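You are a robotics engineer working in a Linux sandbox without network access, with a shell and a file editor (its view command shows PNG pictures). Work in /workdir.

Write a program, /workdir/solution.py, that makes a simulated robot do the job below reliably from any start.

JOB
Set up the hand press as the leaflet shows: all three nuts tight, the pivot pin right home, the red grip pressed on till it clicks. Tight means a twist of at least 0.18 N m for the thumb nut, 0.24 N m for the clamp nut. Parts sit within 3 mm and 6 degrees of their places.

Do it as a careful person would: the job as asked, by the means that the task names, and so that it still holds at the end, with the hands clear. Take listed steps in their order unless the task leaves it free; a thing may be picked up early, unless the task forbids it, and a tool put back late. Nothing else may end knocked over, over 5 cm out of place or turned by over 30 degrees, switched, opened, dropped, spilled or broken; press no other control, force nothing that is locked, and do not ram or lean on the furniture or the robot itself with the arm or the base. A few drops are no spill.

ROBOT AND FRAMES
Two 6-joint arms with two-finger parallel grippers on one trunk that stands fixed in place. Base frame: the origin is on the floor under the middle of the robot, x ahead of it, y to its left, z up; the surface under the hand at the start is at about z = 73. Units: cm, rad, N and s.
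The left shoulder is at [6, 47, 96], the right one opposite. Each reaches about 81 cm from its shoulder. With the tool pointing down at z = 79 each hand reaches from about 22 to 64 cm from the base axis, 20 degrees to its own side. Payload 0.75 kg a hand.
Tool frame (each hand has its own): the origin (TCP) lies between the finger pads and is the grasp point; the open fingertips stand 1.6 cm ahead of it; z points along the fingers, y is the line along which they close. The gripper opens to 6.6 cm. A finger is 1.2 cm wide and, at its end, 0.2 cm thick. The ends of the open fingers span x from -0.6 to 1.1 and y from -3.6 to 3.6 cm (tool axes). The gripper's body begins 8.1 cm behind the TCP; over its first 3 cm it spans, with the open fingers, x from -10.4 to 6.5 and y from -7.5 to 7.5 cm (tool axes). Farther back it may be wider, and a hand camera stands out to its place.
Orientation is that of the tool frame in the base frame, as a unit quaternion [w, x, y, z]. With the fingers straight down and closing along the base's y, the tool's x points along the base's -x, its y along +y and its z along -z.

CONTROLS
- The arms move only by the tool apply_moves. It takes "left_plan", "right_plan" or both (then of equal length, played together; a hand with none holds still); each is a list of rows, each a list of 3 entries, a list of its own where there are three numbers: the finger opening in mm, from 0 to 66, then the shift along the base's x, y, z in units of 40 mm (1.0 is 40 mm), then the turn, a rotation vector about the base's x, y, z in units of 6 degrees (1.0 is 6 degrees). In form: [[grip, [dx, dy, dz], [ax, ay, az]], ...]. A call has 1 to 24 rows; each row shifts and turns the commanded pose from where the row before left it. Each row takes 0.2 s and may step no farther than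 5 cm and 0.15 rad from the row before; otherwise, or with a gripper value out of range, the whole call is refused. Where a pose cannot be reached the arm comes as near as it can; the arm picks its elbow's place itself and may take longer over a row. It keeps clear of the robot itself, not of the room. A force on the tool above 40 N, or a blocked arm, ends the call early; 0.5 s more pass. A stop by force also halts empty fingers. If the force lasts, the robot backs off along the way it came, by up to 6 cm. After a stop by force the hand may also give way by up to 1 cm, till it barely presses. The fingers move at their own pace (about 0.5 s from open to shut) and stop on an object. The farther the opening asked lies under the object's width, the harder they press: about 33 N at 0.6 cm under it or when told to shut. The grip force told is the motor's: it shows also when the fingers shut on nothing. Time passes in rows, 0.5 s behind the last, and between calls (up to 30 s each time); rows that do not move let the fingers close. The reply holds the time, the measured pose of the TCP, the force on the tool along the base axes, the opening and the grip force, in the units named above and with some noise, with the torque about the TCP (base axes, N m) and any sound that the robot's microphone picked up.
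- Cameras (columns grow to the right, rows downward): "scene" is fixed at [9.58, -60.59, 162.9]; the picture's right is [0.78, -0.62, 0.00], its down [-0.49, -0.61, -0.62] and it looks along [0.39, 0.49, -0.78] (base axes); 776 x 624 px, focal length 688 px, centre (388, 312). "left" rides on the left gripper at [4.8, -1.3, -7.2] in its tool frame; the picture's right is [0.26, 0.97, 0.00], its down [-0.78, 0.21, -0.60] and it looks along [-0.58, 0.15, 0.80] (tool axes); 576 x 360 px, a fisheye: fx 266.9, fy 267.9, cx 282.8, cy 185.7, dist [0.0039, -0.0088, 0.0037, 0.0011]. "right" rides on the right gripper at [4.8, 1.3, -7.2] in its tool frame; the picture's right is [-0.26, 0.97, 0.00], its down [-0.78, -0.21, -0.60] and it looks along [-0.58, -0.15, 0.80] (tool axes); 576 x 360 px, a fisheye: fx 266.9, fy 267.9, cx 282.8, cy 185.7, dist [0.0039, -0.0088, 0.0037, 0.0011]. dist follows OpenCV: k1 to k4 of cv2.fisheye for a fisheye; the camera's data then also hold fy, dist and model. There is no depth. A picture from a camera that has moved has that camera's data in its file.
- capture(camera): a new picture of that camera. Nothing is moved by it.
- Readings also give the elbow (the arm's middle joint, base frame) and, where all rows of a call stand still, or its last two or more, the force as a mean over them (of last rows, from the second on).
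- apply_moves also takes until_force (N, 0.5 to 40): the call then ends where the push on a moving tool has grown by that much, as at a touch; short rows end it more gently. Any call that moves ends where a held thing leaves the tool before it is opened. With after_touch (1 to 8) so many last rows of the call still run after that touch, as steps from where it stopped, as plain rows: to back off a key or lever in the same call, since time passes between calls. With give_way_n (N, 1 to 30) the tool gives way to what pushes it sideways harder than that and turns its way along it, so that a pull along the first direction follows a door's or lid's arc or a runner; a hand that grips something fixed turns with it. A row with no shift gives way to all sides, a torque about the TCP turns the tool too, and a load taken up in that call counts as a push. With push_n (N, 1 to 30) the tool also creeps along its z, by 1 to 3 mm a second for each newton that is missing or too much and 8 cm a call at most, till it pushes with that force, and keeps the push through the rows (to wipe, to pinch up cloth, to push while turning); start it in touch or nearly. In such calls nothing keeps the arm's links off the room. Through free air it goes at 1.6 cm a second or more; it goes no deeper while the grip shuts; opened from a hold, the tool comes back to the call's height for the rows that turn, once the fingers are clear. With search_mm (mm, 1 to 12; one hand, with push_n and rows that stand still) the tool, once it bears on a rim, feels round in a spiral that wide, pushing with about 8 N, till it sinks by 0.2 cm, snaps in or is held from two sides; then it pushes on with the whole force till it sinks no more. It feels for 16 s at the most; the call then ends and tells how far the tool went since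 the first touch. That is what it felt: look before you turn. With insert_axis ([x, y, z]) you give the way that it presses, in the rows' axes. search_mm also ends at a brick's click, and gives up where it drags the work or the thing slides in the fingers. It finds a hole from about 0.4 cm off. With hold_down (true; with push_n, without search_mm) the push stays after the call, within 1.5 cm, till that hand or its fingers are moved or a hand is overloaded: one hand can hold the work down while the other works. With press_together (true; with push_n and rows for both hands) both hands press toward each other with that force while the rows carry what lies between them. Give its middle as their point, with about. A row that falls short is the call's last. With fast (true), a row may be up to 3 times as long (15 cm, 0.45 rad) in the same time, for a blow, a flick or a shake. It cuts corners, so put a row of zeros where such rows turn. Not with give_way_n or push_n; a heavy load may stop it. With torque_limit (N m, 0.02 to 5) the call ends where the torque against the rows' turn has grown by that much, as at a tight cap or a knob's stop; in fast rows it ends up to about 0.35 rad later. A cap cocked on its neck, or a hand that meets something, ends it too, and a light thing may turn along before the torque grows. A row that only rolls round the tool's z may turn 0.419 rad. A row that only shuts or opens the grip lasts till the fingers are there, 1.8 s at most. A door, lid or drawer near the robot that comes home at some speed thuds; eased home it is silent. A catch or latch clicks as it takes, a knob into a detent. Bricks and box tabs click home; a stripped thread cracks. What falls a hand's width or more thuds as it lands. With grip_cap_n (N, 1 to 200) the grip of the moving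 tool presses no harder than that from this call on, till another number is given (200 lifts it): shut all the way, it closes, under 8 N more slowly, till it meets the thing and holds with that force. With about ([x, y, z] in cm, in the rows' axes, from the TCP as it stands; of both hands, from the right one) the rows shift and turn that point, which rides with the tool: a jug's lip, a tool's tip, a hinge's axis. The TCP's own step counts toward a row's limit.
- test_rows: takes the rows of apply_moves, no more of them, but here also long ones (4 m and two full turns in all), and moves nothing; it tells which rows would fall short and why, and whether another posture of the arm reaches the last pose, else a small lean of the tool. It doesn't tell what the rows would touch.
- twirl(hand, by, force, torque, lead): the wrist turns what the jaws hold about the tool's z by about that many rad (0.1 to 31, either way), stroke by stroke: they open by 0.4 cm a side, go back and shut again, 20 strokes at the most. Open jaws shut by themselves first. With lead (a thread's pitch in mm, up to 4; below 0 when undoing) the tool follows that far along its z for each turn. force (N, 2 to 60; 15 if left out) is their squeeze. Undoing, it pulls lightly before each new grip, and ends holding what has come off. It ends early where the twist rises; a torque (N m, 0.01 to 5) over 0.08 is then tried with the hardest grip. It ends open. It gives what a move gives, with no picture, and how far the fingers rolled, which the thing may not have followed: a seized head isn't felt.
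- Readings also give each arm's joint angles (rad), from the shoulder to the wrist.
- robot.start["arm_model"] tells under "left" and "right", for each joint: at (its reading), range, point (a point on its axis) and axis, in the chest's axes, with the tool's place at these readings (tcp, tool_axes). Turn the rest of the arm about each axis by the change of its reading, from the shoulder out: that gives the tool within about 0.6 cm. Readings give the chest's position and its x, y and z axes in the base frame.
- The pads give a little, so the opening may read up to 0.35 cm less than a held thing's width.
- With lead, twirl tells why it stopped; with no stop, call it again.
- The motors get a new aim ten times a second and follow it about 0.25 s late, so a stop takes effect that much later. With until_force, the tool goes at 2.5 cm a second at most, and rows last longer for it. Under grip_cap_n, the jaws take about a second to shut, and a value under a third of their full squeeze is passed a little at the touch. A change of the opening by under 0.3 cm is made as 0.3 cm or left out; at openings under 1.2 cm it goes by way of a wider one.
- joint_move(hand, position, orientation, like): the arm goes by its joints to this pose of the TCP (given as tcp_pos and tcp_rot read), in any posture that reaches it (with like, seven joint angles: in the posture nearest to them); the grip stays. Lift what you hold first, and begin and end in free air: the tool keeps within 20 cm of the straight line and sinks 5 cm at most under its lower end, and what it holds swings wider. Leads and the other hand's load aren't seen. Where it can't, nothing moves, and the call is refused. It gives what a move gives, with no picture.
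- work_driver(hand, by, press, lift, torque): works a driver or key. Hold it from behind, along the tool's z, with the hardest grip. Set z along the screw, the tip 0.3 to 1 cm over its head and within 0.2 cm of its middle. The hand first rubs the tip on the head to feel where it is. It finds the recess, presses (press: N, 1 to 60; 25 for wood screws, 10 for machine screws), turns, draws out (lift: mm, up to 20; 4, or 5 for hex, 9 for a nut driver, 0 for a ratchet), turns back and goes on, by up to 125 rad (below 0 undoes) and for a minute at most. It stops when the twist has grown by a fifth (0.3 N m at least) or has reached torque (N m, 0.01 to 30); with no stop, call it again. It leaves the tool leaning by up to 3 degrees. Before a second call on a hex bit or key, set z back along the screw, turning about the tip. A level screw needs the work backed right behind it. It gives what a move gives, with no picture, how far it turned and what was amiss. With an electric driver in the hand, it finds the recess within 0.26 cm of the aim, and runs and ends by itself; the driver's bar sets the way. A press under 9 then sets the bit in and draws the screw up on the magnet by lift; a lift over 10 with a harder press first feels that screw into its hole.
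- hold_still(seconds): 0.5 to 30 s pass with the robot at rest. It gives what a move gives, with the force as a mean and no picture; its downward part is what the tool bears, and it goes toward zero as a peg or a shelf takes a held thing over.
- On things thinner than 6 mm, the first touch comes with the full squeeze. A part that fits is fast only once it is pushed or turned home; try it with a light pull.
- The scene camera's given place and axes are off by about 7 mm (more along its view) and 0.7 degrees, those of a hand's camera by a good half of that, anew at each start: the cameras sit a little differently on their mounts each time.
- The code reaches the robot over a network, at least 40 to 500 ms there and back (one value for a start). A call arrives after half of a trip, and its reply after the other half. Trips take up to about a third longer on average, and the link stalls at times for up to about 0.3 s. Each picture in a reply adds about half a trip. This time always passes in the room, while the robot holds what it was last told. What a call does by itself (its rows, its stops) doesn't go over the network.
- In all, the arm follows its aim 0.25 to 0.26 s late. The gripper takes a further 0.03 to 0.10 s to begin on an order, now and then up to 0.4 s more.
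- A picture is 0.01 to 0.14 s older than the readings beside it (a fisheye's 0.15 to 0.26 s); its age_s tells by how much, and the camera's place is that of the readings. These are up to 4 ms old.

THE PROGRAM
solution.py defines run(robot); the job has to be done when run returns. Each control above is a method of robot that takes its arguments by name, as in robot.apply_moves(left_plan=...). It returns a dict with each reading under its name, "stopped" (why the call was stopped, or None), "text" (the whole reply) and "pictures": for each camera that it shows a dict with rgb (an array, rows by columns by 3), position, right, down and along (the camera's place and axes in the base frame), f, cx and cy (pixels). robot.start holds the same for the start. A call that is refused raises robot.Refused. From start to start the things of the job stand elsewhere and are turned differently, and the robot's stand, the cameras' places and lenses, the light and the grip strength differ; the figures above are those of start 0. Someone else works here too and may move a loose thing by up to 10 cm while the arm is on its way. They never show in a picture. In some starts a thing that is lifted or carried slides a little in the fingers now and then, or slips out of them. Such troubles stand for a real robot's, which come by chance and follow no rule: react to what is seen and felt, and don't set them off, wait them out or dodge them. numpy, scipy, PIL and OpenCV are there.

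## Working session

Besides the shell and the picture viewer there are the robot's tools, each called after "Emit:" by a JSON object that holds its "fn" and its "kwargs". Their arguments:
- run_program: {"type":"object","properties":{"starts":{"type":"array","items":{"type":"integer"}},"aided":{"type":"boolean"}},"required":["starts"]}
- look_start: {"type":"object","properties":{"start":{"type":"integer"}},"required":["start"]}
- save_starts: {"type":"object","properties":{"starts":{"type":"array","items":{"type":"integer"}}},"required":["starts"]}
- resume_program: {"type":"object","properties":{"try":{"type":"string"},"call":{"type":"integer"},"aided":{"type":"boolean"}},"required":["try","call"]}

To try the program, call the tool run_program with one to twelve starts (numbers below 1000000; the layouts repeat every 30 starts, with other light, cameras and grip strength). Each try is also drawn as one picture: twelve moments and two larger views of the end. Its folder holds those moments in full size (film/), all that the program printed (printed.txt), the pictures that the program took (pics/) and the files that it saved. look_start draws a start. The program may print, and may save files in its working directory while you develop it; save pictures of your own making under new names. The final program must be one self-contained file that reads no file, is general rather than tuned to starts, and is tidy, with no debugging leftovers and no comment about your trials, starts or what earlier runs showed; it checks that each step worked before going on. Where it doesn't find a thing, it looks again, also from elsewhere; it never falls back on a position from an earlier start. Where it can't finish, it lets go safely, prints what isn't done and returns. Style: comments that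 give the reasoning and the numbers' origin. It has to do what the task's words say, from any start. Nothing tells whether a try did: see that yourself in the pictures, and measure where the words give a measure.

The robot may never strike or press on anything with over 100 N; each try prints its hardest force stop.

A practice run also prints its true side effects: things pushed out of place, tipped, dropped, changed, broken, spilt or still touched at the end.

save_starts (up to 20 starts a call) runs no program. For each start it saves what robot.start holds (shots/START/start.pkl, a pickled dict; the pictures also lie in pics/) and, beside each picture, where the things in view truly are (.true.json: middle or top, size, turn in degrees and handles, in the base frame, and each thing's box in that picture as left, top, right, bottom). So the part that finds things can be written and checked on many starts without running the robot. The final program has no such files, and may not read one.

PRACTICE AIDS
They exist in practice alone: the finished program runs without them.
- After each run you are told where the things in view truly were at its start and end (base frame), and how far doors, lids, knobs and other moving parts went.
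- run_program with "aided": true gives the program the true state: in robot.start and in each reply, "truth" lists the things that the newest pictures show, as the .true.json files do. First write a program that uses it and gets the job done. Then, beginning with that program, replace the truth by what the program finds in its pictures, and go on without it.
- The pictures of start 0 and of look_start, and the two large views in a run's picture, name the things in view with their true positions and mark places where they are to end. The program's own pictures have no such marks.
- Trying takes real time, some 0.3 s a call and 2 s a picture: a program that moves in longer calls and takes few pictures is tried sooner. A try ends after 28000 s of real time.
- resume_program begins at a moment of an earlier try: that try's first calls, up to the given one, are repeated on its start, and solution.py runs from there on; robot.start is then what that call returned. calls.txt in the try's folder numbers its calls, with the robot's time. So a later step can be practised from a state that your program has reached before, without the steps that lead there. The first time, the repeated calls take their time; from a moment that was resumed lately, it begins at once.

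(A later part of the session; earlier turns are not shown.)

```bash
cd /workdir && cat src/j_hands.py
```

```text
# ---------------------------------------------------------------- choosing grips

@dataclasses.dataclass
class Carry:
    """One arm's way of taking a part from `start` to `end`, which may be its final place.

    To get at the part, the hand may have to be turned by `skew` from square, or open by only `gape`.
    """
    arm: Arm
    grasp: np.ndarray
    width: float
    start: np.ndarray
    end: np.ndarray
    final: bool
    skew: float = 0.0
    gape: float = NARROW


def twist(tools, skew):
    """The turn by `skew` about the upright line between the pads."""
    pads = place(tools, [Part.PAD_MIDDLE, 0, Part.BITES[1]])
    return pose(pads, about(Z, skew)) @ pose(-pads)


class Planner(Finder):
    LIFT = 3 * Z
    LEEWAYS = [(0, NARROW), (0, 0.5), *itertools.product(np.array([12, -12, 24, -24, 36, -36]) * DEG, (1.4, 2.2, 3.2))]

    def holds(self, arm, part, poses, grasps, widths, shift, skew=0.0, gape=NARROW):
        """The merit of each of the grasps (columns) at each pose (rows), and the best of the part's turns.

        The hand must be clear there, and the arm must also reach the pose moved by `shift`.
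        All poses have the same side up, so the first tells which grasps come from above.
        """
        in_part = part.symmetries[:, None] @ grasps
        rising = poses[0, 2, :3] @ in_part[..., :3, :3]
        slope = np.abs(rising[..., 1])
        from_above = (rising[..., 2] < 0.1) & (slope < np.minimum(slope.min() + 0.15 + 0.25 * (not part.round), 0.5))
        merit = np.full((len(poses), *from_above.shape), -np.inf, np.float32)
        at = np.argwhere(np.broadcast_to(from_above & (widths + gape < OPEN + 0.01), merit.shape))
        for batch in np.array_split(at, len(at) // 2000 + 1) if len(at) else []:
            tools = poses[batch[:, 0]] @ in_part[batch[:, 1], batch[:, 2]]
            tools = twist(tools, skew) @ tools
            q, away, width = arm.solve(tools), arm.solve(shifted(tools, shift)), widths[batch[:, 2]]
            good = arm.reaches(q, 0.5 * DEG) & arm.reaches(away, DEG)
            for side in (1, -1) if skew else ():
                fingers = inv(poses[0]) @ tools[good] @ pose(np.outer(width[good] + gape, Y * side / 2))
                good[good] = part.shape.distance(place(fingers, FINGERTIP * [1, side, 1])).min(1) > 0.3
            good[good] = self.clear(arm, q[good], 0.05 if gape < NARROW else 0.2, width[good] + gape, [part], alone=True)
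            roomy = self.clear(arm, q[good], 0.2, width[good] + WIDE, [part], alone=True, beside=0.6)
            easy = sum(0.15 * arm.reaches(end[good], spare * DEG) for end in (q, away) for spare in (6, 14))
            # With a nearly straight elbow the hand is hard to steer and its force is read falsely.
            easy -= np.interp(np.minimum(q, away)[good, 2] / DEG, [22, 36, 55], [2, 0.6, 0])
            strain = arm.strain(q[good], part.shape is HEAD)
            easy -= 4 * np.maximum(strain - 0.93, 0) + 3 * (strain > 1) * (shift is self.LIFT)
            merit[tuple(batch[good].T)] = 0.5 * roomy + easy - 0.5 * tools[good, 2, 2] - 0.05 * np.abs(q[good, 5])
        return merit.max(1), merit.argmax(1)

    def rate(self, part, poses, shift, worth=None, leeway=()):
        """Merits and turns by pose, arm and grasp; with `worth` only for grasps that have any."""
        merit = np.full((len(poses), 2, len(part.grasps)), -np.inf, np.float32)
        turn = np.zeros(merit.shape, np.int16)
        for a, arm in enumerate(self.arms):
            g = np.arange(len(part.grasps)) if worth is None else np.flatnonzero(worth[a] > -np.inf)
            if len(g) and len(poses):
                merit[:, a, g], turn[:, a, g] = self.holds(arm, part, poses, part.grasps[g], part.widths[g], shift, *leeway)
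        return merit + np.float32(part.merits if worth is None else worth), turn

    def picks(self, part):
        """Merits and turns for lifting the part as it lies, with the least leeway that has a few; else None."""
        for leeway in self.LEEWAYS:
            (merit,), (turn,) = self.rate(part, part.pose[None], self.LIFT, leeway=leeway)
            if np.isfinite(merit).sum() > 1:
                return np.where(merit > merit.max() - 2.5, merit, -np.inf), turn, leeway

    def free_spots(self, part, shun=None):
        """For each side that it rests on safely, poses in which the part could wait on the board."""
        # The ram and the pin would topple off their tips, and the die may off its stem.
        for rest in part.rests[1:2] if part.shape in (RAM, PIN) else part.rests[1::-1] if part.shape is DIE else part.rests:
            yaws = part.yaws(rest, 15)
            spots = grid(np.arange(-18, 9, 2), np.arange(-34, 35, 2), yaws)
            if shun is not None:
                spots = spots[norm((spots - shun)[:, :2], axis=1) > 14 + part.shape.radius]    # the hand's length
            spots = random.permutation(spots)[:3000]
            poses = pose(spots * [1, 1, 0], about(Z, spots[:, 2])) @ rest
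            points = place(poses, part.shape.points) * [1, 1, 0]
            inside = outside(BOARD.solids[0].hull[:-2], points).max(1) < -1
            elbow_room = sum(self.relief([part]).room(points, margin) > -0.1 for margin in (2.0, 4.0)) * inside
            yield poses[np.argsort(-elbow_room, kind="stable")[:min(np.count_nonzero(elbow_room), 40 + 15 * len(yaws))]]

    def above(self, arm, tool, load, opening=None, alone=False):
        """Joint angles for the lowest pose straight over `tool` that leaves room to travel, or None."""
        q = arm.solve(shifted(tool, np.outer(np.arange(0, 18, 0.5), Z)))
        q = q[np.minimum.accumulate(arm.reaches(q, -DEG) | (np.arange(len(q)) < 3))]
        for margin in (self.TRAVEL_ROOM, 1.0):
            free = self.clear(arm, q, margin, opening, load=load, alone=alone)
            if free.any():
                return q[free][0]

    def plan(self, part, final=True, shun=None):
        """The next carry: to the part's place if an arm can do that, else to where a new grip is taken."""
        def best(poses, merit, turn, final):
            for a, arm in enumerate(self.arms if part.shape is HEAD else []):
                # Too weak to lift it, the shoulder can only take it where it needn't rise.
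                i, g = np.nonzero(merit[:, a] > -np.inf)
                before = arm.solve(part.pose @ part.grasps[g])
                after = arm.solve(shifted(poses[i], (2.5 + final * part.standoff) * Z) @ part.grasps[g])
                merit[i, a, g] -= np.where((arm.strain(before, True) > 1) & (after[:, 1] < before[:, 1] + DEG), np.inf, 0)
            for i, a, g in np.argwhere(merit > -np.inf)[np.argsort(-merit[merit > -np.inf])[:300]]:
                arm, grasp, opening = self.arms[a], part.grasps[g], min(OPEN, part.widths[g] + max(WIDE, leeway[1]))
                start, end = part.pose @ part.symmetries[first_turn[a, g]], poses[i] @ part.symmetries[turn[i, a, g]]
                rooms = [self.above(arm, twist(start @ grasp, leeway[0]) @ start @ grasp, None, opening, True)]
                with self.in_thought():
                    part.pose = end
                    rooms.append(self.above(arm, end @ grasp, None, opening, True))
                    part.pose, before = GONE, shifted(end, -final * part.standoff * part.way)
                    rooms.append(self.above(arm, before @ grasp, place(inv(grasp), part.shape.points), opening, True))
                if all(q is not None for q in rooms):
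                    return Carry(arm, grasp, part.widths[g], start, end, final, *leeway)

        first, first_turn, leeway = self.picks(part) or (None,) * 3
        if leeway is None:
            raise NoWay(f"no hand can get at the {part.name}")
        with self.in_thought():
            for earlier in self.parts[:self.parts.index(part)]:
                earlier.pose = earlier.pose if earlier.fitted else earlier.goal
            last, turn = self.rate(part, part.short_of([part.slide]), (part.slide - part.standoff) * part.way)
        last[last < last.max() - 1.0] = -np.inf     # rather a new grip than a poor one
        carry = final and not leeway[0] and best(part.goal[None], first + last - part.merits, turn, True)
        if carry:
            return carry
        spots, onward = [poses for poses in self.free_spots(part, shun) if len(poses)], last[0]
        for _ in range(2):
            useful = []
            for poses in spots:
                # Gripped askew, a part may or may not swing square, so it keeps its side up.
                allowed = not leeway[0] or angle((part.pose @ part.symmetries)[:, 2, :3], poses[0, 2, :3]).min() < 0.6
                worth = self.rate(part, poses, self.LIFT, onward)[0].max((1, 2))
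                poses, worth = poses[worth > -np.inf], worth[worth > -np.inf]
                merit, turn = self.rate(part, poses, self.LIFT, first)
                carry = allowed and best(poses, merit + worth[:, None, None], turn, False)
                if carry:
                    return carry
                useful.append(self.rate(part, poses[:12], self.LIFT)[0])
            onward = np.concatenate([last, *useful]).max(0)
        raise NoWay(f"there is no way to bring the {part.name} to its place")


# ---------------------------------------------------------------- picking up and setting down

class Hands(Planner):
    def hover(self, arm, tool):
        q = self.above(arm, tool, arm.load_points())
        if q is None:
            raise NoWay("no room above the place")
        self.travel(arm, q)

    def close_on(self, part, carry):
        arm, part.pose = carry.arm, carry.start
        self.park(self.other(arm))
        tool = twist(part.pose @ carry.grasp, carry.skew) @ part.pose @ carry.grasp
        roomy = self.clear(arm, arm.solve(tool)[None], 0.2, carry.width + WIDE, [part], beside=0.6)[0]
        arm.opening = min(OPEN, carry.width + max(WIDE * roomy, carry.gape))
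        self.hover(arm, tool)
        self.confirm(part, self.look(arm))
        squared = twist(part.pose @ carry.grasp, carry.skew) @ part.pose
        # The fingers may touch from where their tips pass the part's top.
        mouth = place(squared, part.shape.vertices)[:, 2].max() - place(squared @ carry.grasp, FINGERTIP)[:, 2].min()
        if arm.feed(squared @ carry.grasp, -Z, 0.8 if roomy else mouth, 0.12) < 0.5:
            arm.grip(0)
        if not (arm.opening == 0 and -0.45 < arm.width - carry.width < 0.45 + 3 * abs(carry.skew)):
            arm.grip(min(OPEN, max(arm.width, carry.width) + carry.gape))
            if not part.fitted:
                part.lose()
            raise Setback(f"the {part.name} isn't between the fingers")
        arm.in_hand = inv(arm.tool()) @ squared
        arm.in_hand = shifted(arm.in_hand, -Y * (arm.in_hand @ carry.grasp)[1, 3])     # the fingers centre it
        if carry.final:     # of the part's like turns, name the one that will lie as its goal does
            arm.in_hand = arm.in_hand @ inv(carry.end) @ part.goal
        if part in self.parts:
            arm.load, part.fitted = part, False

    def plan_slide(self, part, start, end):
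        """A carry for sliding a part straight from one pose to another, or None."""
        (merit,), (turn,) = self.rate(part, end[None], (start - end)[:3, 3])
        merit = self.rate(part, start[None], self.LIFT, merit)[0][0]
        for a, g in np.argwhere(merit > -np.inf)[np.argsort(-merit[merit > -np.inf])[:100]]:
            like = part.symmetries[turn[a, g]]
            if self.above(self.arms[a], start @ like @ part.grasps[g], None, OPEN, True) is not None:
                return Carry(self.arms[a], part.grasps[g], part.widths[g], start @ like, end @ like, part in self.parts)

    def take_hold(self, part):
        """Grip a part that stands short of home, to push it on."""
        carry = self.plan_slide(part, part.short_of(part.misfit(part.pose)[0]), part.goal)
        if not carry:
            raise NoWay(f"no hand can get at the {part.name}")
        self.close_on(part, carry)
        return carry.arm

    def fetch(self, part):
        """Get the part into a hand, in a grip with which it can be fitted. Returns that arm."""
        for _ in range(6):
            if part.pose is None:
                raise Setback(f"the {part.name} is not to be seen")
            if not self.picks(part):
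                self.make_way(part)
                continue
            carry = self.plan(part)
            self.carry_out(part, carry)
            if carry.final:
                return carry.arm
        raise Setback(f"there is no good grip on the {part.name}")

    def carry_out(self, part, carry):
        arm = carry.arm
        self.close_on(part, carry)
        height = arm.tool()[2, 3]
        self.rise(arm)
        if arm.adrift and arm.tool()[2, 3] < height + 0.5:
            arm.strength *= 0.97 if arm.laden else 1
            self.release(arm)
            raise Setback(f"the {part.name} doesn't come up")
        if not carry.final:
            self.set_down(arm, carry.end)

    def make_way(self, part):
        """Move what keeps the hands from a part: another loose part, or else the base while it is bare."""
        loose = [other for other in self.present([part, self.leaflet, *self.landmarks]) if not other.fitted]
        for other in sorted(loose, key=lambda other: norm(other.centre - part.centre))[:4]:
            with self.in_thought():
                other.pose = GONE
                helps = self.picks(part)
            if helps and self.picks(other):
                return self.carry_out(other, self.plan(other, final=False, shun=part.centre))
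        for _, M, in_the_way in sorted(self.drags(part, loose), key=lambda drag: drag[0]):
            if not in_the_way:
                return self.drag_base(M)
            with contextlib.suppress(NoWay):
                return self.carry_out(in_the_way[0], self.plan(in_the_way[0], final=False, shun=M[:3, 3]))
        part.lose()     # it may have been seen wrongly
        raise NoWay(f"no hand can get at the {part.name}")

    def drags(self, part, loose):
        """The poses of the base that would let a hand at the part, each with its cost and the parts in its way."""
        for length, bearing in grid([2.5, 5, 7.5, 10], np.arange(90, 271, 22.5) * DEG) if not self.parts[0].fitted else []:
            way = shifted(self.base.pose, np.outer(np.linspace(0.1, 1, 10), about(Z, bearing) @ X * length))
            swept = place(way, BASE.pieces[:, 0])
            in_the_way = [thing for thing in self.present([self.board, self.base, self.posts])
                          if thing.shape.distance(place(inv(thing.pose), swept.reshape(-1, 3))).min() < 1]
            if swept[..., 0].min() > BOARD_X[0] and len(in_the_way) < 3 and set(in_the_way) <= set(loose):
                with self.in_thought():
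                    for thing in in_the_way:
                        thing.pose = GONE
                    handle = self.plan_slide(self.posts, self.base.pose, way[-1])
                    self.move(self.base, way[-3])       # it may stop a little short
                    picks = handle and self.picks(part)
                if picks:
                    merit, _, (skew, _) = picks
                    yield len(in_the_way) + 2 * abs(skew) + 2 / np.isfinite(merit).sum() + length / 20, way[-1], in_the_way

    def drag_base(self, M):
        carry = self.plan_slide(self.posts, self.base.pose, M)
        if not carry:
            raise NoWay("no hand can get at the column")
        self.close_on(self.posts, carry)
        arm = carry.arm
        arm.withdraw(M @ inv(arm.in_hand), unit((M - self.base.pose)[:3, 3]), pace=0.4)
        self.move(self.base, levelled(arm.tool() @ arm.in_hand))
        arm.glide(arm.tool(), rest=True)    # take the tension out before letting go
        arm.grip(carry.width + WIDE)
        self.rise(arm)
        self.base_doubt = planar_doubt(5, 0.7)
        self.close_ups(BASE, self.base.pose)

    def lay_out(self):
        """While the base is bare, bring out the parts that no hand would get at when their turn comes."""
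        def awkward(part):
            with self.in_thought():
                self.move(self.base, np.eye(4))
                for earlier in self.parts[:self.parts.index(part)]:
                    earlier.pose = earlier.goal
                return not self.picks(part)

        self.take_stock()
        for part, _ in itertools.product(self.parts, range(6)):
            if awkward(part):
                self.carry_out(part, self.plan(part, final=False)) if self.picks(part) else self.make_way(part)
        for _ in range(2):
            if norm(step_to(self.base.pose, np.eye(4)) * [0, 0, 12, 1, 1, 0]) > 1.5:
                self.drag_base(np.eye(4))

    def set_down(self, arm, M):
        part = arm.load
        self.hover(arm, M @ inv(arm.in_hand))
        arm.feed(shifted(M @ inv(arm.in_hand), -0.3 * Z), -Z, 1.1, 0.2, force=3)
        self.release(arm)
        part.pose = part.laid_flat(part.pose, 0)
        self.rise(arm)
        self.check(part)

    def put_aside(self, arm):
        """Set the load down in the grip that it has, or let it go as low as the hand gets."""
        part = arm.load
        self.park(self.other(arm))
        for height, poses in itertools.product((0, 0.5, 1, 2.2), self.free_spots(part)):
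            poses = shifted(poses, height * Z)
            merit, turn = self.holds(arm, part, poses, inv(arm.in_hand)[None], np.array([arm.width]), self.LIFT, gape=0.5)
            if np.isfinite(merit).any():
                return self.set_down(arm, poses[merit.argmax()] @ part.symmetries[turn.flat[merit.argmax()]])
        raise Setback(f"there is no place to put the {part.name} down")

    def rise(self, arm):
        """Up till there is room to travel: straight, or by the elbow where the shoulder is too weak."""
        heights = np.arange(1, 20, 0.5)
        tools = shifted(arm.tool(), np.outer(heights, Z))
        if arm.overstrained:
            swung = arm.tool(arm.q - np.outer(heights / FOREARM, np.eye(6)[2]))
            tools = shifted(arm.tool(), place(swung - arm.tool(), -WRIST_TO_TCP * Z))
        for margin in (self.TRAVEL_ROOM, 1.0):
            free = self.clear(arm, arm.solve(tools), margin, load=arm.load_points())
            if free.any():
                return arm.glide(tools[free][0]) if arm.overstrained else arm.withdraw(tools[free][0], Z)

    def release(self, arm):
        part = arm.load
        part.pose, arm.load = arm.tool() @ arm.in_hand, None
        arm.grip(min(OPEN, arm.width + NARROW + 0.2))

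    def confirm(self, part, view):
        """A last check that nobody has moved the part, if the camera faces it."""
        M, evidence = self.refit(part, [view], planar_doubt(3, 0.25))
        if evidence.expected > 15 and not part.fitted:
            if evidence.support > 0.45:
                part.pose = M
            elif norm(part.centre - part.last_seen) > 0.4:      # else it was missed here once, and was there after all
                part.lose()
                raise Setback(f"the {part.name} is no longer where it was")

    def refit_hosts(self, part, views):
        """The head has some play on the column, and so has the lever in the head."""
        if part.host in self.parts:
            self.refit_hosts(part.host, views)
            M, evidence = self.fit_part(part.host, part.host.pose, views, planar_doubt(1, 0.1))
            if evidence.support > 0.45:
                self.move(part.host, M)

    def measure_load(self, arm):
        """Fit the held part and its host to a picture from each hand, so that the arm's own errors cancel."""
        part, views = arm.load, [self.look(self.other(arm)), self.look(arm)]
        self.refit_hosts(part, views)
        # Between the pads a part can slide, and above all swivel.
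        tool, swivel = views[1].tool, np.array([1.5, 10, 1.5]) * DEG * part.plainness
        spread = (carried_over(place(part.pose, part.shape.centre) - tool[:3, 3]) @ np.kron(np.eye(2), tool[:3, :3])
                  * [*swivel, 0.4, 0.15, 0.4])
        M, evidence = self.refit(part, views, spread @ spread.T)
        if evidence.support < 0.4:
            raise Setback(f"the {part.name} has shifted in the fingers")
        part.pose, arm.in_hand = M, inv(tool) @ M
        return views, evidence
```

```bash
cd /workdir && cat src/f_arm.py src/b_kin.py
```

```text
# ---------------------------------------------------------------- one arm

def loft(sections, spacing):
    """Points on the skin of a body with the cross sections [(z, x0, x1, y0, y1), ...]."""
    def spaced(a, b):
        return np.linspace(a, b, int(np.ceil(np.abs(b - a).max() / spacing)) + 1)

    sections, points = np.array(sections, float), []
    for z, x0, x1, y0, y1 in np.vstack([spaced(a, b) for a, b in zip(sections, sections[1:])]):
        points += [p for p in grid(spaced(x0, x1), spaced(y0, y1), [z])
                   if p[0] in (x0, x1) or p[1] in (y0, y1) or z in sections[[0, -1], 0]]
    return np.unique(points, axis=0)


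def hull_of(points):
    return np.unique(ConvexHull(points).equations.round(3), axis=0)


OPEN = 6.6
NARROW, WIDE = 1.1, 2.4     # how much wider than a part the fingers open, where they must and where they may
# The hand in its tool frame, from its outlines in pictures; a finger's y counts from its pad.
PAD = loft([(-1, -1.15, 1.5, 0, 0), (1.62, -0.15, 0.9, 0, 0)], 0.15)
FINGERTIP = loft([(-2, -1.65, 1.8, 0.3, 1.9), (0.45, -0.65, 1.15, 0, 0.8), (1.62, -0.15, 0.9, 0, 0.25)], 0.62)
FINGER_ROOT = loft([(-7, -2.4, 2.4, 0.6, 2.8), (-5.2, -3, 3, 0.6, 2.8), (-2, -1.65, 1.8, 0.3, 1.9)], 1.7)
PALM = [loft(sections, 1.9) for sections in (
    [(-10, -2.9, 2.3, -7.5, 7.5), (-7.1, -2.8, 2.3, -7.5, 7.5)],                                    # rail
    [(-9.3, 3.5, 5.3, -2.5, 2.5), (-8.2, 3.5, 6.5, -2.5, 2.5), (-7.1, 3.8, 5.7, -2.5, 2.5)],        # camera
    [(-13.8, -8.2, -5, -2.6, 2.6), (-11.6, -11.7, -5, -2.6, 2.6), (-9.4, -10.7, -5, -2.6, 2.6)],    # bracket
    [(-15, -3.6, 3, -3.5, 3.5), (-8.3, -4, 2.2, -3.3, 3.9)])]                                       # motor
PALM.append(loft([(-23, -3.5, 3.5, -3.5, 3.5), (-15, -3.5, 3.5, -3.5, 3.5)], 3.5))                  # wrist
CAMERA_MOUNTS = {"left": pose([4.838, -1.275, -7.23], rot([-0.5437, -0.4183, 1.2648])),
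                 "right": pose([4.838, 1.275, -7.23], rot([-0.4481, -0.5825, 1.7599]))}
FOREARM_POINTS = loft([(-3, -3.5, 3.5, -3.5, 3.5), (FOREARM, -3.5, 3.5, -3.5, 3.5)], 4)


def both_fingers(points, opening):
    return [(points + Y * opening / 2) * [1, side, 1] for side in (1, -1)]


class Arm:
    """Relates an arm's readings to where its hand truly is in the press's frame, and moves it.

    Joint angles q are always as the motors read them. The truth differs by 18 fixed errors: of
    the joints' zeros, the shoulder's place and the camera's mount. Each picture refines them.
    """
    # Within the joints' ranges the elbow stays bent and doesn't swing back, where a wall may be,
    # and the wrist stays clear of its flip at zero. Far parts need all of the shoulder's 70 degrees.
    LOWEST = np.array([-100, -15, 22, -172, 10, -172]) * DEG
    HIGHEST = np.array([100, 70, 160, 172, 115, 172]) * DEG
    # How large the fixed errors may be, and what they leave unexplained in one picture.
    SPREAD = np.diag([*np.array([1, 0.7, 0.7, 3, 3, 3, 0.3, 0.3, 2]) * DEG, 6, 6, 0.5,
                      *[0.3 * DEG] * 3, 0.4, 0.4, 0.4]) ** 2
    WOBBLE = np.diag([0.08 * DEG] * 3 + [0.04] * 3) ** 2
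    strength = 1050     # N cm; the shoulder lifts 1065 and stalls at 1155

    def __init__(self, cell, side):
        self.cell, self.robot, self.readings, self.side = cell, cell.robot, cell.readings, side
        self.sign = 1 if side == "left" else -1
        self.stand = pose([6, 47 * self.sign, 96])
        self.lens = Lens(self.robot.start["pictures"][side])
        self.mount = CAMERA_MOUNTS[side]
        self.disagreements = []
        # Until it is seen, the press may be anywhere that both arms reach, on a board on the table.
        self.guess = shifted(self.stand, [-50, 0, -73 + TABLE])
        self.errors, self.covariance, self.sightings = np.zeros(18), self.SPREAD, []
        self.parked = np.array([-8 * self.sign, -11, 102, 0, 72, 0]) * DEG
        self.aim = self.planned = self.q
        self.rising, self.trim, self.adrift = np.zeros(6), np.zeros(6), True
        self.opening, self.load, self.in_hand = OPEN, None, None
        self.claimed = []       # joint angles that it is about to pass through

    def read(self, name):
        return np.array(self.readings[f"{self.side}_{name}"])

    def tcp_read(self):
        return pose(self.read("tcp_pos"), Rotation.from_quat(np.roll(self.read("tcp_rot"), -1)).as_matrix())

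    def capture(self):
        """A picture and the joint angles at which it was taken."""
        picture = self.robot.capture(camera=self.side)["pictures"][self.side]
        axes = rot(rotvec(np.transpose([picture[k] for k in ("right", "down", "along")])))
        tool = pose(picture["position"], axes) @ inv(self.mount)
        # Pictures and readings disagree on the tool's place by a steady millimetre or so.
        self.disagreements.append((self.tcp_read() - tool)[:3, 3])
        return picture["rgb"], inverse(inv(self.stand) @ shifted(tool, np.median(self.disagreements, axis=0)))

    @property
    def q(self):
        return inverse(inv(self.stand) @ self.tcp_read())   # the TCP is read more finely than the joints

    @property
    def width(self):
        return float(self.read("gripper_width"))

    @property
    def is_parked(self):
        return np.abs(self.q - self.parked).max() < 0.1

    @property
    def laden(self):
        return self.load is not None and self.load.shape is HEAD    # about 3.7 N; no other part weighs much

    @property
    def overstrained(self):
        return self.laden and self.strain(self.q, True) > 1

    @property
    def shoulder(self):
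        return nudged(self.guess, self.errors[6:12])

    def tool(self, q=None):
        return self.shoulder @ forward((self.q if q is None else q) + self.errors[:6])

    def solve(self, tool):
        return inverse(inv(self.shoulder) @ tool) - self.errors[:6]

    def reaches(self, q, spare=0.0):
        # Rolled far round, the hand's bracket meets the forearm unless the wrist is fairly straight.
        bracket = q[..., 4] + spare < np.interp(np.abs(q[..., 5]), [60 * DEG, 90 * DEG], [115 * DEG, 77 * DEG])
        return (q > self.LOWEST + spare).all(-1) & (q < self.HIGHEST - spare).all(-1) & bracket

    def strain(self, q, laden):
        """The weight on the shoulder, as a share of what its motor can lift. It can hold and lower more."""
        elbow, wrist, tool = links(q)
        levers = norm(np.stack([elbow, wrist, tool[..., :3, 3]], -2)[..., :2], axis=-1)
        return levers @ [8.2, 7.85, 4.3 + 3.7 * laden] / self.strength

    def camera(self, q, errors):
        return (nudged(self.guess, errors[..., 6:12]) @ forward(q + errors[..., :6])
                @ nudged(self.mount, errors[..., 12:]))

    def camera_slopes(self, qs):
        """For each of the joint angles, the camera's pose and its steps per unit of each error."""
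        trials = self.errors + 1e-5 * np.eye(19, 18, -1)
        cameras = self.camera(np.repeat(qs, 19, axis=0), np.tile(trials, (len(qs), 1)))
        steps = step_to(np.repeat(cameras[::19], 19, axis=0), cameras) / 1e-5
        return cameras[::19], steps.reshape(-1, 19, 6)[:, 1:].swapaxes(1, 2)

    def camera_doubt(self, q):
        J = self.camera_slopes([q])[1][0]
        return J @ self.covariance @ J.T + self.WOBBLE

    def learn(self, q, camera, information):
        """Fit the errors anew to all camera poses found so far; one that doesn't agree counts less."""
        self.sightings.append((q, camera, inv(inv(information) + self.WOBBLE)))
        qs, cameras, weights = map(np.array, zip(*self.sightings))
        for tolerance in (1e4, 100, 12, 12):
            expected, J = self.camera_slopes(qs)
            misses = step_to(expected, cameras)[..., None]
            pull = J.swapaxes(1, 2) @ weights / (1 + misses.swapaxes(1, 2) @ weights @ misses / tolerance)
            self.covariance = inv((pull @ J).sum(0) + inv(self.SPREAD))
            self.errors += self.covariance @ ((pull @ misses).sum(0)[:, 0] - inv(self.SPREAD) @ self.errors)

    def load_points(self):
        return None if self.load is None else place(self.in_hand, self.load.shape.points)

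    def fingers(self):
        return both_fingers(FINGERTIP, self.width) + both_fingers(FINGER_ROOT, self.width)

    def forearm(self, q):
        elbow, wrist, _ = links(q + self.errors[:6])
        return self.shoulder @ pose(elbow, turn_onto(Z, wrist - elbow))

    def bodies(self, q=None):
        q = self.q if q is None else q
        return [place(self.tool(q), b) for b in self.fingers() + PALM] + [place(self.forearm(q), FOREARM_POINTS)]

    def bulk(self):
        load = [place(self.tool(), self.load_points())] if self.load else []
        return np.vstack([body for q in (self.q, *self.claimed) for body in self.bodies(q)] + load)

    def leads(self, q, rising):
        """How far the motors' aim must lead the joints against friction and sag, as measured in free air."""
        reach = norm(links(q)[1][:2])
        down = np.array([-0.14, 0.15 - 0.0586 * reach, -0.8, -0.2, -0.2, -0.2])
        up = np.array([0.14, np.interp(reach, [40, 54, 58], [0, -0.4, -0.8]), 0.06, 0.16, 0.16, 0.16])
        if self.laden:
            sag = jacobian(forward, q)[5] * [0, 0.023, 0.01, 0.075, 0.075, 0.075]   # degrees per cm of lever
            down, up = down + sag - 0.35 * np.abs(sag), up + sag + 0.35 * np.abs(sag)
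        return (down + rising * (up - down)) * DEG

    def jump(self, q):
        """Go by the joints. Unlike rows, this tells the motors' aim outright and picks the posture."""
        aim = q + self.leads(q, 0.5)
        M = self.stand @ forward(aim)
        like = np.insert(q * [-self.sign, 1, 1, -self.sign, 1, -self.sign], 2, 0)
        self.readings.update(self.robot.joint_move(
            hand=self.side, position=M[:3, 3].tolist(), like=like.tolist(),
            orientation=np.roll(Rotation.from_matrix(M[:3, :3]).as_quat(), 1).tolist()))
        self.aim, self.planned, self.adrift = aim, q, False
        self.send([aim])

    def send(self, aims, **options):
        """Play joint aims as rows. Returns why the robot stopped early, or None."""
        aims = np.array(aims)
        for part in np.array_split(aims, -(-len(aims) // 24)):
            poses = forward(np.vstack([self.aim, part]))
            rows = [[10 * self.opening, (s[3:] / 4).tolist(), (s[:3] / (6 * DEG)).tolist()]
                    for s in step_to(poses[:-1], poses[1:])]
            self.readings.update(self.robot.apply_moves(**{self.side + "_plan": rows}, **options))
            self.aim = part[-1]
            self.adrift |= "out of reach" in self.readings["text"]
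            if self.readings["stopped"] or "push_n" in options:
                for arm in self.cell.arms:      # the robot has now moved its aims to about where the hands are
                    arm.aim, arm.planned, arm.rising, arm.adrift = arm.q, arm.q, np.full(6, 0.5), True
                break
        if self.load and (self.width < 0.25 or "left the tool" in str(self.readings["stopped"])):
            lost, self.load = self.load, None
            lost.pose = self.tool() @ self.in_hand
            lost.lose()
            raise Setback(f"the {lost.name} slipped out")
        return self.readings["stopped"]

    def follow(self, path, rest=False):
        """Move through joint angles. Returns why the robot stopped early, or None.

        A joint creeps on toward the middle of its friction band; `rest` ends there, so that it stays.
        """
        aims, last = [self.aim], self.planned
        for q in path:
            moving = np.abs(q - last) > 0.015 * DEG
            self.rising, last = np.where(moving, q > last, self.rising), np.where(moving, q, last)
            aims.append(q + self.trim + self.leads(q, self.rising))
        self.planned = path[-1]
        if rest:
            self.rising = np.full(6, 0.5)
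            aims += [aims[-1]] * 2 + [self.planned + self.trim + self.leads(self.planned, self.rising)] * 2
        return self.send(spaced_out(aims, 4.8, 0.145))

    def grip(self, opening, force=200):
        self.opening = opening
        self.send([self.aim] * 2, grip_cap_n=force)

    def glide(self, goal, pace=0.5, **options):
        """Move the tool in a straight line, by `pace` a row."""
        start = self.tool(self.planned)
        step = step_to(start, goal)
        count = int(max(norm(step[3:]) / pace, norm(step[:3]) / 0.08)) + 1
        return self.follow(self.solve(nudged(start, np.outer(np.arange(1, count + 1) / count, step))), **options)

    def withdraw(self, goal, way, pace=1.0):
        """Glide to the goal, and on along `way` by as much as friction has held the hand back."""
        stopped = self.glide(goal, pace)
        for _ in range(4):
            lag = (goal - self.tool())[:3, 3] @ way
            if lag > 0.4 and not stopped:
                stopped = self.glide(shifted(self.tool(self.planned), min(lag, 1.5) * way), pace)

    def steer(self, goal, way, tolerance):
        """Trim the aim toward the line that leads to the goal along `way`. True if the hand is on it.

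        Within about 1.5 mm the hand doesn't answer its aim, and then it moves in jerks, so the
        trim changes in small steps. What counts is the load's front end.
        """
        front = self.in_hand if self.load else np.eye(4)
        turn, shift = step_to(self.tool() @ front, goal @ front).reshape(2, 3)
        aside, askew = shift - (shift @ way) * way, norm(turn) > 0.45 * DEG + tolerance / 12
        shift = unit(aside) * np.clip(0.7 * norm(aside), 0.04, 0.3) * (norm(aside) > 0.6 * tolerance)
        step = np.r_[0.5 * turn * askew, shift * [1, 1, 1.4]]   # the band is much the widest in height
        self.trim += self.solve(nudged(self.tool(self.planned) @ front, step) @ inv(front)) - self.planned
        return norm(aside) < tolerance and not askew

    def feed(self, goal, way, mouth, tolerance, force=4.0):
        """Go on along `way`, step by step. Returns how far short of the goal the hand got stuck.

        From `mouth` short of the goal the hand may touch, and by then it has to be on the line.
        Friction alone stalls it too, so it counts as stuck only once it also presses `force` harder
        than when it last moved freely. Sinking freely, it reads 3.5 N, less the load.
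        """
        def short(q):
            return (goal - self.tool(q))[:3, 3] @ way

        def resistance():
            return max(-self.read("wrist_force") @ way, (3.7 * self.laden - 3.5) * way[2])

        left, aimed = short(self.q), short(self.planned)
        on_line = shifted(goal, -aimed * way)
        if norm(step_to(self.tool(self.planned), on_line) * [12, 12, 12, 1, 1, 1]) > 0.4:
            self.glide(on_line)
        self.planned = self.solve(on_line)      # a move any smaller would only reverse the joints' friction
        free_aim, free_resistance, pauses = aimed, resistance(), 0
        while left > 0.06 and pauses < 24 and left - aimed < 3:
            urged, enough = free_aim - aimed, force + 10 * (left > mouth + 0.15)
            if urged > 0.3 and resistance() > free_resistance + enough or urged > 0.45 * enough:
                break
            step = min(np.clip(0.5 * abs(left - mouth), 0.2, 0.8), max(left, 0.12))
            if mouth - 0.15 < left and not self.steer(goal, way, tolerance * (1 + pauses / 20)) and left < mouth + 0.45:
                step, pauses = 0, pauses + 1
            if self.glide(shifted(goal, (step - aimed) * way), pace=0.41):
                pauses += 12    # with the arm far out, friction alone may read as the robot's limit of 40 N
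            before, left, aimed = left, short(self.q), short(self.planned)
            if before - left > max(0.08, 0.5 * step):
                free_aim, free_resistance = aimed, resistance()
        return left

    def push(self, way, force, rows=3, **options):
        """Let the robot press along `way`, which has another direction in its own readings."""
        axis = unit(step_to(forward(self.q), forward(self.solve(shifted(self.tool(), 0.5 * way))))[3:])
        return self.send([self.aim] * rows, push_n=force, insert_axis=axis.tolist(), **options)


def spaced_out(corners, shift, turn):
    """Joint angles after the first of `corners` and through the rest, in bounded steps of the tool."""
    path = []
    for a, b in zip(corners, corners[1:]):
        poses = forward(np.linspace(a, b, 9))
        steps = step_to(poses[:-1], poses[1:])
        count = int(8 * max(norm(steps[:, 3:], axis=1).max() / shift, norm(steps[:, :3], axis=1).max() / turn,
                            np.abs(b - a).max() / 8 / 0.2)) + 1
        path += list(np.linspace(a, b, count + 1)[1:])
# ---------------------------------------------------------------- kinematics

# Link lengths as robot.start["arm_model"] gives them. Poses here are relative to the shoulder.
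UPPER_ARM, FOREARM, WRIST_TO_TCP = 30.585, 30.0, 19.97
CRANK = 0.196           # the elbow stands this far ahead of the shoulder's zero
TOOL_AXES = np.array([[0, 0, 1], [0, 1, 0], [-1, 0, 0]])


def links(q):
    """Elbow, wrist and tool pose at the joint angles q."""
    q = np.asarray(q).T
    waist = about(Z, q[0])
    elbow = (waist @ about(Y, q[1] + CRANK))[..., 2] * UPPER_ARM
    forearm = waist @ about(Y, q[1] + q[2] - np.pi / 2)
    wrist = elbow + forearm[..., 0] * FOREARM
    hand = forearm @ about(X, q[3]) @ about(Y, q[4]) @ about(X, q[5])
    return elbow, wrist, pose(wrist + hand[..., 0] * WRIST_TO_TCP, hand @ TOOL_AXES)


def forward(q):
    return links(q)[2]


def inverse(M):
    """Joint angles for a tool pose, with the elbow up; out of reach the elbow is straight."""
    x, y, z = (M[..., :3, 3] - M[..., :3, 2] * WRIST_TO_TCP).T
    span = x * x + y * y + z * z - UPPER_ARM ** 2 - FOREARM ** 2
    bend = np.arccos(np.clip(span / (2 * UPPER_ARM * FOREARM), -1, 1))
    rise = np.arctan2(FOREARM * np.sin(bend), UPPER_ARM + FOREARM * np.cos(bend))
    waist, lean = np.arctan2(y, x), np.arctan2(np.hypot(x, y), z) - rise
    W = about(Y, np.pi / 2 - lean - bend) @ about(Z, -waist) @ M[..., :3, :3] @ TOOL_AXES.T
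    return np.stack([waist, lean - CRANK, bend + CRANK, np.arctan2(W[..., 1, 0], -W[..., 2, 0]),
                     np.arccos(np.clip(W[..., 0, 0], -1, 1)), np.arctan2(W[..., 0, 1], W[..., 0, 2])], -1)


def jacobian(poses_of, x):
    """The steps of a pose for unit changes of the numbers x, as columns."""
    return step_to(poses_of(x), poses_of(x + 1e-5 * np.eye(len(x)))).T / 1e-5
```

```bash
cd /workdir && cat src/g_world.py src/m_job.py
```

```text
# ---------------------------------------------------------------- what stands where

class Relief:
    """The height of all that stands on the table, as a map for quick tests of many points."""
    CELL, CORNER, SIZE = 0.2, np.array([-70, -75]), (600, 750)

    def __init__(self, solids, beneath=None):
        self.height = np.full(self.SIZE, TABLE, np.float32) if beneath is None else beneath.height.copy()
        self.padded = {}
        for solid in solids:
            (i0, j0), (i1, j1) = self.cells(solid.vertices.min(0)), self.cells(solid.vertices.max(0)) + 1
            feet = grid(np.arange(i0, i1), np.arange(j0, j1), [0]) * self.CELL + [*self.CORNER, 0]
            bottom, top = passage(solid.hull, feet, Z)
            patch = self.height[i0:i1, j0:j1]
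            patch[:] = np.maximum(patch, np.where(bottom < top, top, TABLE).reshape(patch.shape))

    def flood(self, height, from_x=-np.inf):
        beyond = self.CORNER[0] + self.CELL * np.arange(self.SIZE[0]) > from_x
        self.height[beyond] = np.maximum(self.height[beyond], height)

    def cells(self, points):
        return ((points[..., :2] - self.CORNER) / self.CELL + 0.5).astype(int).clip(0, np.array(self.SIZE) - 1)

    def room(self, points, margin):
        """The least height of each set of points over all that lies within `margin` sideways."""
        if margin not in self.padded:
            disc = cv2.getStructuringElement(cv2.MORPH_ELLIPSE, (2 * round(margin / self.CELL) + 1,) * 2)
            self.padded[margin] = cv2.dilate(self.height, disc)
        at = self.cells(points)
        return (points[..., 2] - self.padded[margin][at[..., 0], at[..., 1]]).min(-1)


GONE = pose(-50 * Z)    # a pose that is in nothing's way


class Thing:
    """Anything on the table. Once fitted, it sits on its `host`, ideally in the pose `seat`."""

    def __init__(self, name, shape, M=None, host=None, seat=np.eye(4)):
        self.name, self.shape, self.pose, self.host, self.seat = name, shape, M, host, seat
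        self.fitted = M is not None and host is not None

    @property
    def centre(self):
        return place(self.pose, self.shape.centre)

    @property
    def goal(self):
        return self.host.pose @ self.seat


class Cell:
    """The two arms and all they know of the table; moves them about without touching anything."""
    TRAVEL_ROOM = 2.0   # covers the joints' friction band and their lag on the way

    def __init__(self, robot):
        self.robot, self.readings = robot, dict(robot.start)
        self.arms = [Arm(self, side) for side in ("left", "right")]
        self.board, self.base = Thing("board", BOARD, np.eye(4)), Thing("base", BASE, np.eye(4))
        self.posts = column_of(self.base)
        self.landmarks = [self.board, Thing("holders", HOLDERS, np.eye(4), self.board), self.base, self.posts]
        self.leaflet, self.parts = Thing("leaflet", LEAFLET), list_parts(self.base)
        self.things = [*self.landmarks, self.leaflet, *self.parts]
        self.base_doubt = planar_doubt(0.1, 0.02)
        self.ground = self.lay_out_room()
        self.reliefs = {}

    def other(self, arm):
        return self.arms[arm is self.arms[0]]

    def nearer_arm(self, point):
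        return min(self.arms, key=lambda arm: norm(arm.shoulder[:3, 3] - point))

    @property
    def missing(self):
        return [part for part in self.parts if part.pose is None]

    def lay_out_room(self):
        """Keep off the robot's deck, mast and shoulders, and within its width: walls may stand beside it."""
        xs, (left, right) = np.transpose([arm.shoulder[:2, 3] for arm in self.arms])
        x = xs.mean()
        solids = [box((-70, x + 11.5), (-75, 75), (TABLE, 9.7)), box((-70, x + 5), (right + 37, left - 37), (0, 99)),
                  box((-70, 50), (left + 11, 75), (TABLE, 99)), box((-70, 50), (-75, right - 11), (TABLE, 99)),
                  rod(7, (0, 35), x, left), rod(7, (0, 35), x, right)]
        return Relief(solids)

    def move(self, thing, M):
        for other in self.things:
            if other.fitted and other.host is thing:
                self.move(other, M @ inv(thing.pose) @ other.pose)
        thing.pose = M

    @contextlib.contextmanager
    def in_thought(self):
        poses = [thing.pose for thing in self.things]
        try:
            yield
        finally:
            for thing, M in zip(self.things, poses):
                thing.pose = M

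    def jostle(self):
        """The base stands loose on the board; a few newtons slide it."""
        self.base_doubt = planar_doubt(2, 0.3)

    def present(self, without=()):
        return [t for t in self.things if t.pose is not None and t not in without]

    def hulls(self, without=()):
        return [s.hull @ inv(t.pose) for t in self.present(without) for s in t.shape.solids]

    def relief(self, without=()):
        things = self.present([*without, *(arm.load for arm in self.arms)])
        key = id(self.ground), len(self.missing), np.array([t.pose for t in things]).tobytes()
        if key not in self.reliefs:
            self.reliefs = dict(list(self.reliefs.items())[-1:])
            self.reliefs[key] = Relief([s.moved(t.pose) for t in things for s in t.shape.solids], self.ground)
            # What hasn't been found may stand anywhere.
            self.reliefs[key].flood(max([part.shape.vertices[:, 2].max() + 1 for part in self.missing], default=TABLE))
            if self.leaflet.pose is None:
                self.reliefs[key].flood(30, BOARD_X[1] + 8)
        return self.reliefs[key]

    def clear(self, arm, q, margin, opening=None, without=(), load=None, alone=False, beside=0.0):
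        """For each of the joint angles: in reach, with the fingertips and load `margin` off all else?

        The rest of the hand, whose points lie wider apart, keeps a little more. `alone` leaves the
        other arm out of account, and `beside` asks for more room sideways.
        """
        relief, tools, good = self.relief(without), arm.tool(q), arm.reaches(q, -DEG)
        opening = np.broadcast_to(max(arm.width, arm.opening) if opening is None else opening, len(q))
        more = max(margin, 0.6) if margin else 0.2
        bodies = [(tools @ pose(np.outer(opening, Y * side / 2)), points * [1, side, 1], room)
                  for points, room in ((FINGERTIP, margin), (FINGER_ROOT, more)) for side in (1, -1)]
        bodies += [(tools, np.vstack(PALM), more), (arm.forearm(q), FOREARM_POINTS, min(more + 1.4, 2))]
        bodies += [] if load is None else [(tools, load, margin)]
        for frames, points, room in bodies:
            good[good] = relief.room(place(frames[good], points), max(room, beside)) > room
        if good.any() and not alone:
            own = np.concatenate([place(frames[good], thinned(points, 4)) for frames, points, _ in bodies], 1)
            good[good] = np.isinf(cKDTree(self.other(arm).bulk()).query(own, distance_upper_bound=4 + margin)[0]).all(1)
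        return good

    def passable(self, arm, corners, goal):
        """Is this stretch of a way from where the arm is to the goal free?"""
        path = spaced_out(corners, 1.5, 0.12)
        lifting = np.diff(path[:, 1], prepend=corners[0][1]) < -1e-4
        if (arm.strain(path[lifting], arm.laden) > 1).any():
            return False
        # The ends may lie closer to things than the way between them.
        ends = np.array([arm.q, goal])
        gone, to_go = (norm(arm.tool(path)[:, :3, 3] - arm.tool(ends)[:, None, :3, 3], axis=2)
                       + 3 * np.abs(path - ends[:, None]).max(2))
        away = np.minimum(gone, to_go) > 6
        near = ~away & ((gone > 3) | (gone.min() < 3 and self.clear(arm, ends[:1], 0.6, load=arm.load_points())))
        return all(self.clear(arm, q, room, load=arm.load_points()).all()
                   for q, room in ((path[away], self.TRAVEL_ROOM), (path[near], 0.6)) if len(q))

    def route(self, arm, goal, patience=600):
        """Corners of a free way to the goal, or None: direct, by raised poses, or by trees grown from both ends."""
        ends, upward = np.array([arm.q, goal]), np.array([0, -1, 0.1, 0, 0, 0])
        if arm.overstrained:
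            upward = np.array([0, 0, -2, 0, 0, 0])
        elif arm.laden:     # lift first, and generously: the shoulder lags, and farther out it may stall
            ends[:, 1] = ends[:, 1].min() - 0.06
        detours = [ends]
        for up in (0.06, 0.12, 0.2, 0.35):
            detours += [[ends.mean(0) + up * upward]] * (not arm.laden) + [ends + up * upward]
        for detour in detours:
            corners = [arm.q, *np.clip(detour, arm.LOWEST, arm.HIGHEST), goal]
            if self.passable(arm, corners, goal):
                return corners
        trees = {1: [[arm.q]], -1: [[goal]]}
        for sense in [1, -1] * (patience // 2):
            branch = trees[sense][int(len(trees[sense]) * random.random() ** 2)]
            drift = random.normal(size=6) * [0.5, 0.5, 1, 1, 1, 1] + upward + random.random(6) * (arm.parked - branch[-1])
            q = np.clip(branch[-1] + 0.6 * random.random() ** 2 * drift, arm.LOWEST, arm.HIGHEST)
            if self.passable(arm, [branch[-1], q][::sense], goal):
                trees[sense].append([*branch, q])
                facing = trees[-sense][random.integers(len(trees[-sense]))]
                if self.passable(arm, [q, facing[-1]][::sense], goal):
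                    return [*branch, q, *facing[::-1]][::sense]

    def travel(self, arm, goal, patience=600):
        for _ in range(4):
            if arm.adrift:
                arm.jump(arm.q)
            corners = self.route(arm, goal, patience)
            if corners is None:
                raise NoWay("no free way for the arm")
            arm.planned, arm.trim = arm.q, np.zeros(6)
            if not arm.follow(spaced_out(corners, 2.5 if arm.load else 4, 0.13), rest=True):
                return
            if arm.strain(arm.q, arm.laden) < 0.92:
                break
            arm.strength *= 0.97
        raise Setback("the arm was stopped on its way")

    def park(self, arm):
        if not arm.is_parked:
            self.travel(arm, arm.parked)


class Setback(Exception):
    """A step went wrong in a way that a fresh look and another try may mend."""


class NoWay(Setback):
    """Nothing has moved, as no plan was found."""
# ---------------------------------------------------------------- the job

class Job(Wrench):
    TRIES = 7

    def fit(self, part):
        """Bring a part into its place, from wherever the last try left it."""
        if not part.fitted:
            arm = self.fetch(part)
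            self.readings.pop("heard", None)
            self.start_nut(arm) if part.pitch else self.enter(arm)
        elif part.pitch or self.is_home(part):
            return
        else:
            arm = self.take_hold(part)
        if not part.pitch:
            self.seat(arm)
        if part.shape is GRIP:
            self.press_till_click(arm)
        gap = part.misfit(arm.tool() @ arm.in_hand)[0]
        self.release(arm)
        part.pose, part.fitted = part.short_of(max(gap, 0)), True
        self.rise(arm)
        if not part.pitch and not self.is_home(part):
            raise Setback(f"the {part.name} isn't right home")

    def is_home(self, part):
        return self.examine(part) < (0.1 if part.shape is PIN else 0.22)

    def recover(self):
        """Get both hands empty and clear, and find what has gone astray."""
        for arm in sorted(self.arms, key=lambda arm: arm.load is not None):
            if arm.load:
                self.draw_out(arm)
                self.put_aside(arm)
            elif not arm.is_parked:
                if arm.opening == 0:
                    arm.grip(min(OPEN, arm.width + NARROW))
                self.rise(arm)
        part = next((part for part in self.parts if not part.fitted), None)
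        if part in self.missing:
            gap, aside, _ = part.misfit(shifted(part.goal, part.last_seen - place(part.goal, part.shape.centre)))
            if aside < 1 and gap < part.standoff + 1:       # it may have slipped right into its place
                part.pose = part.short_of(np.clip(gap, 0, part.entry))
                with contextlib.suppress(Setback):
                    self.examine(part)
        self.find_again()

    def persevere(self, step, *parts):
        for attempt in range(self.TRIES):
            try:
                if attempt:
                    self.recover()
                return step(*parts)
            except (Setback, self.robot.Refused) as setback:
                print(f"Setback: {setback}.")
        raise Setback(f"no success in {self.TRIES} tries")

    def steps(self):
        yield "find the parts", self.take_stock
        yield "bring the parts within reach", self.lay_out
        for part in self.parts:
            yield f"fit the {part.name}", self.screw_on if part.pitch else self.fit, part
            if part.name == "right thumb nut":      # it draws the fence down, which eases the other nut
                other = self.parts[self.parts.index(part) - 1]
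                yield f"tighten the {other.name} again", self.tighten, other

    def screw_on(self, nut):
        self.fit(nut)
        self.run_down(nut)
        self.tighten(nut)

    def stand_clear(self):
        for arm in self.arms:
            self.park(arm)

    def work(self, to_do):
        try:
            while to_do:
                self.persevere(*to_do[0][1:])
                del to_do[0]
            print("The press is set up.")
        except Setback:
            print("Not done: " + "; ".join(step[0] for step in to_do) + ".")
        with contextlib.suppress(Setback):
            self.persevere(self.let_go if to_do else self.stand_clear)

    def let_go(self):
        self.recover()
        self.stand_clear()


def run(robot):
    job = Job(robot)
    job.work(list(job.steps()))
```

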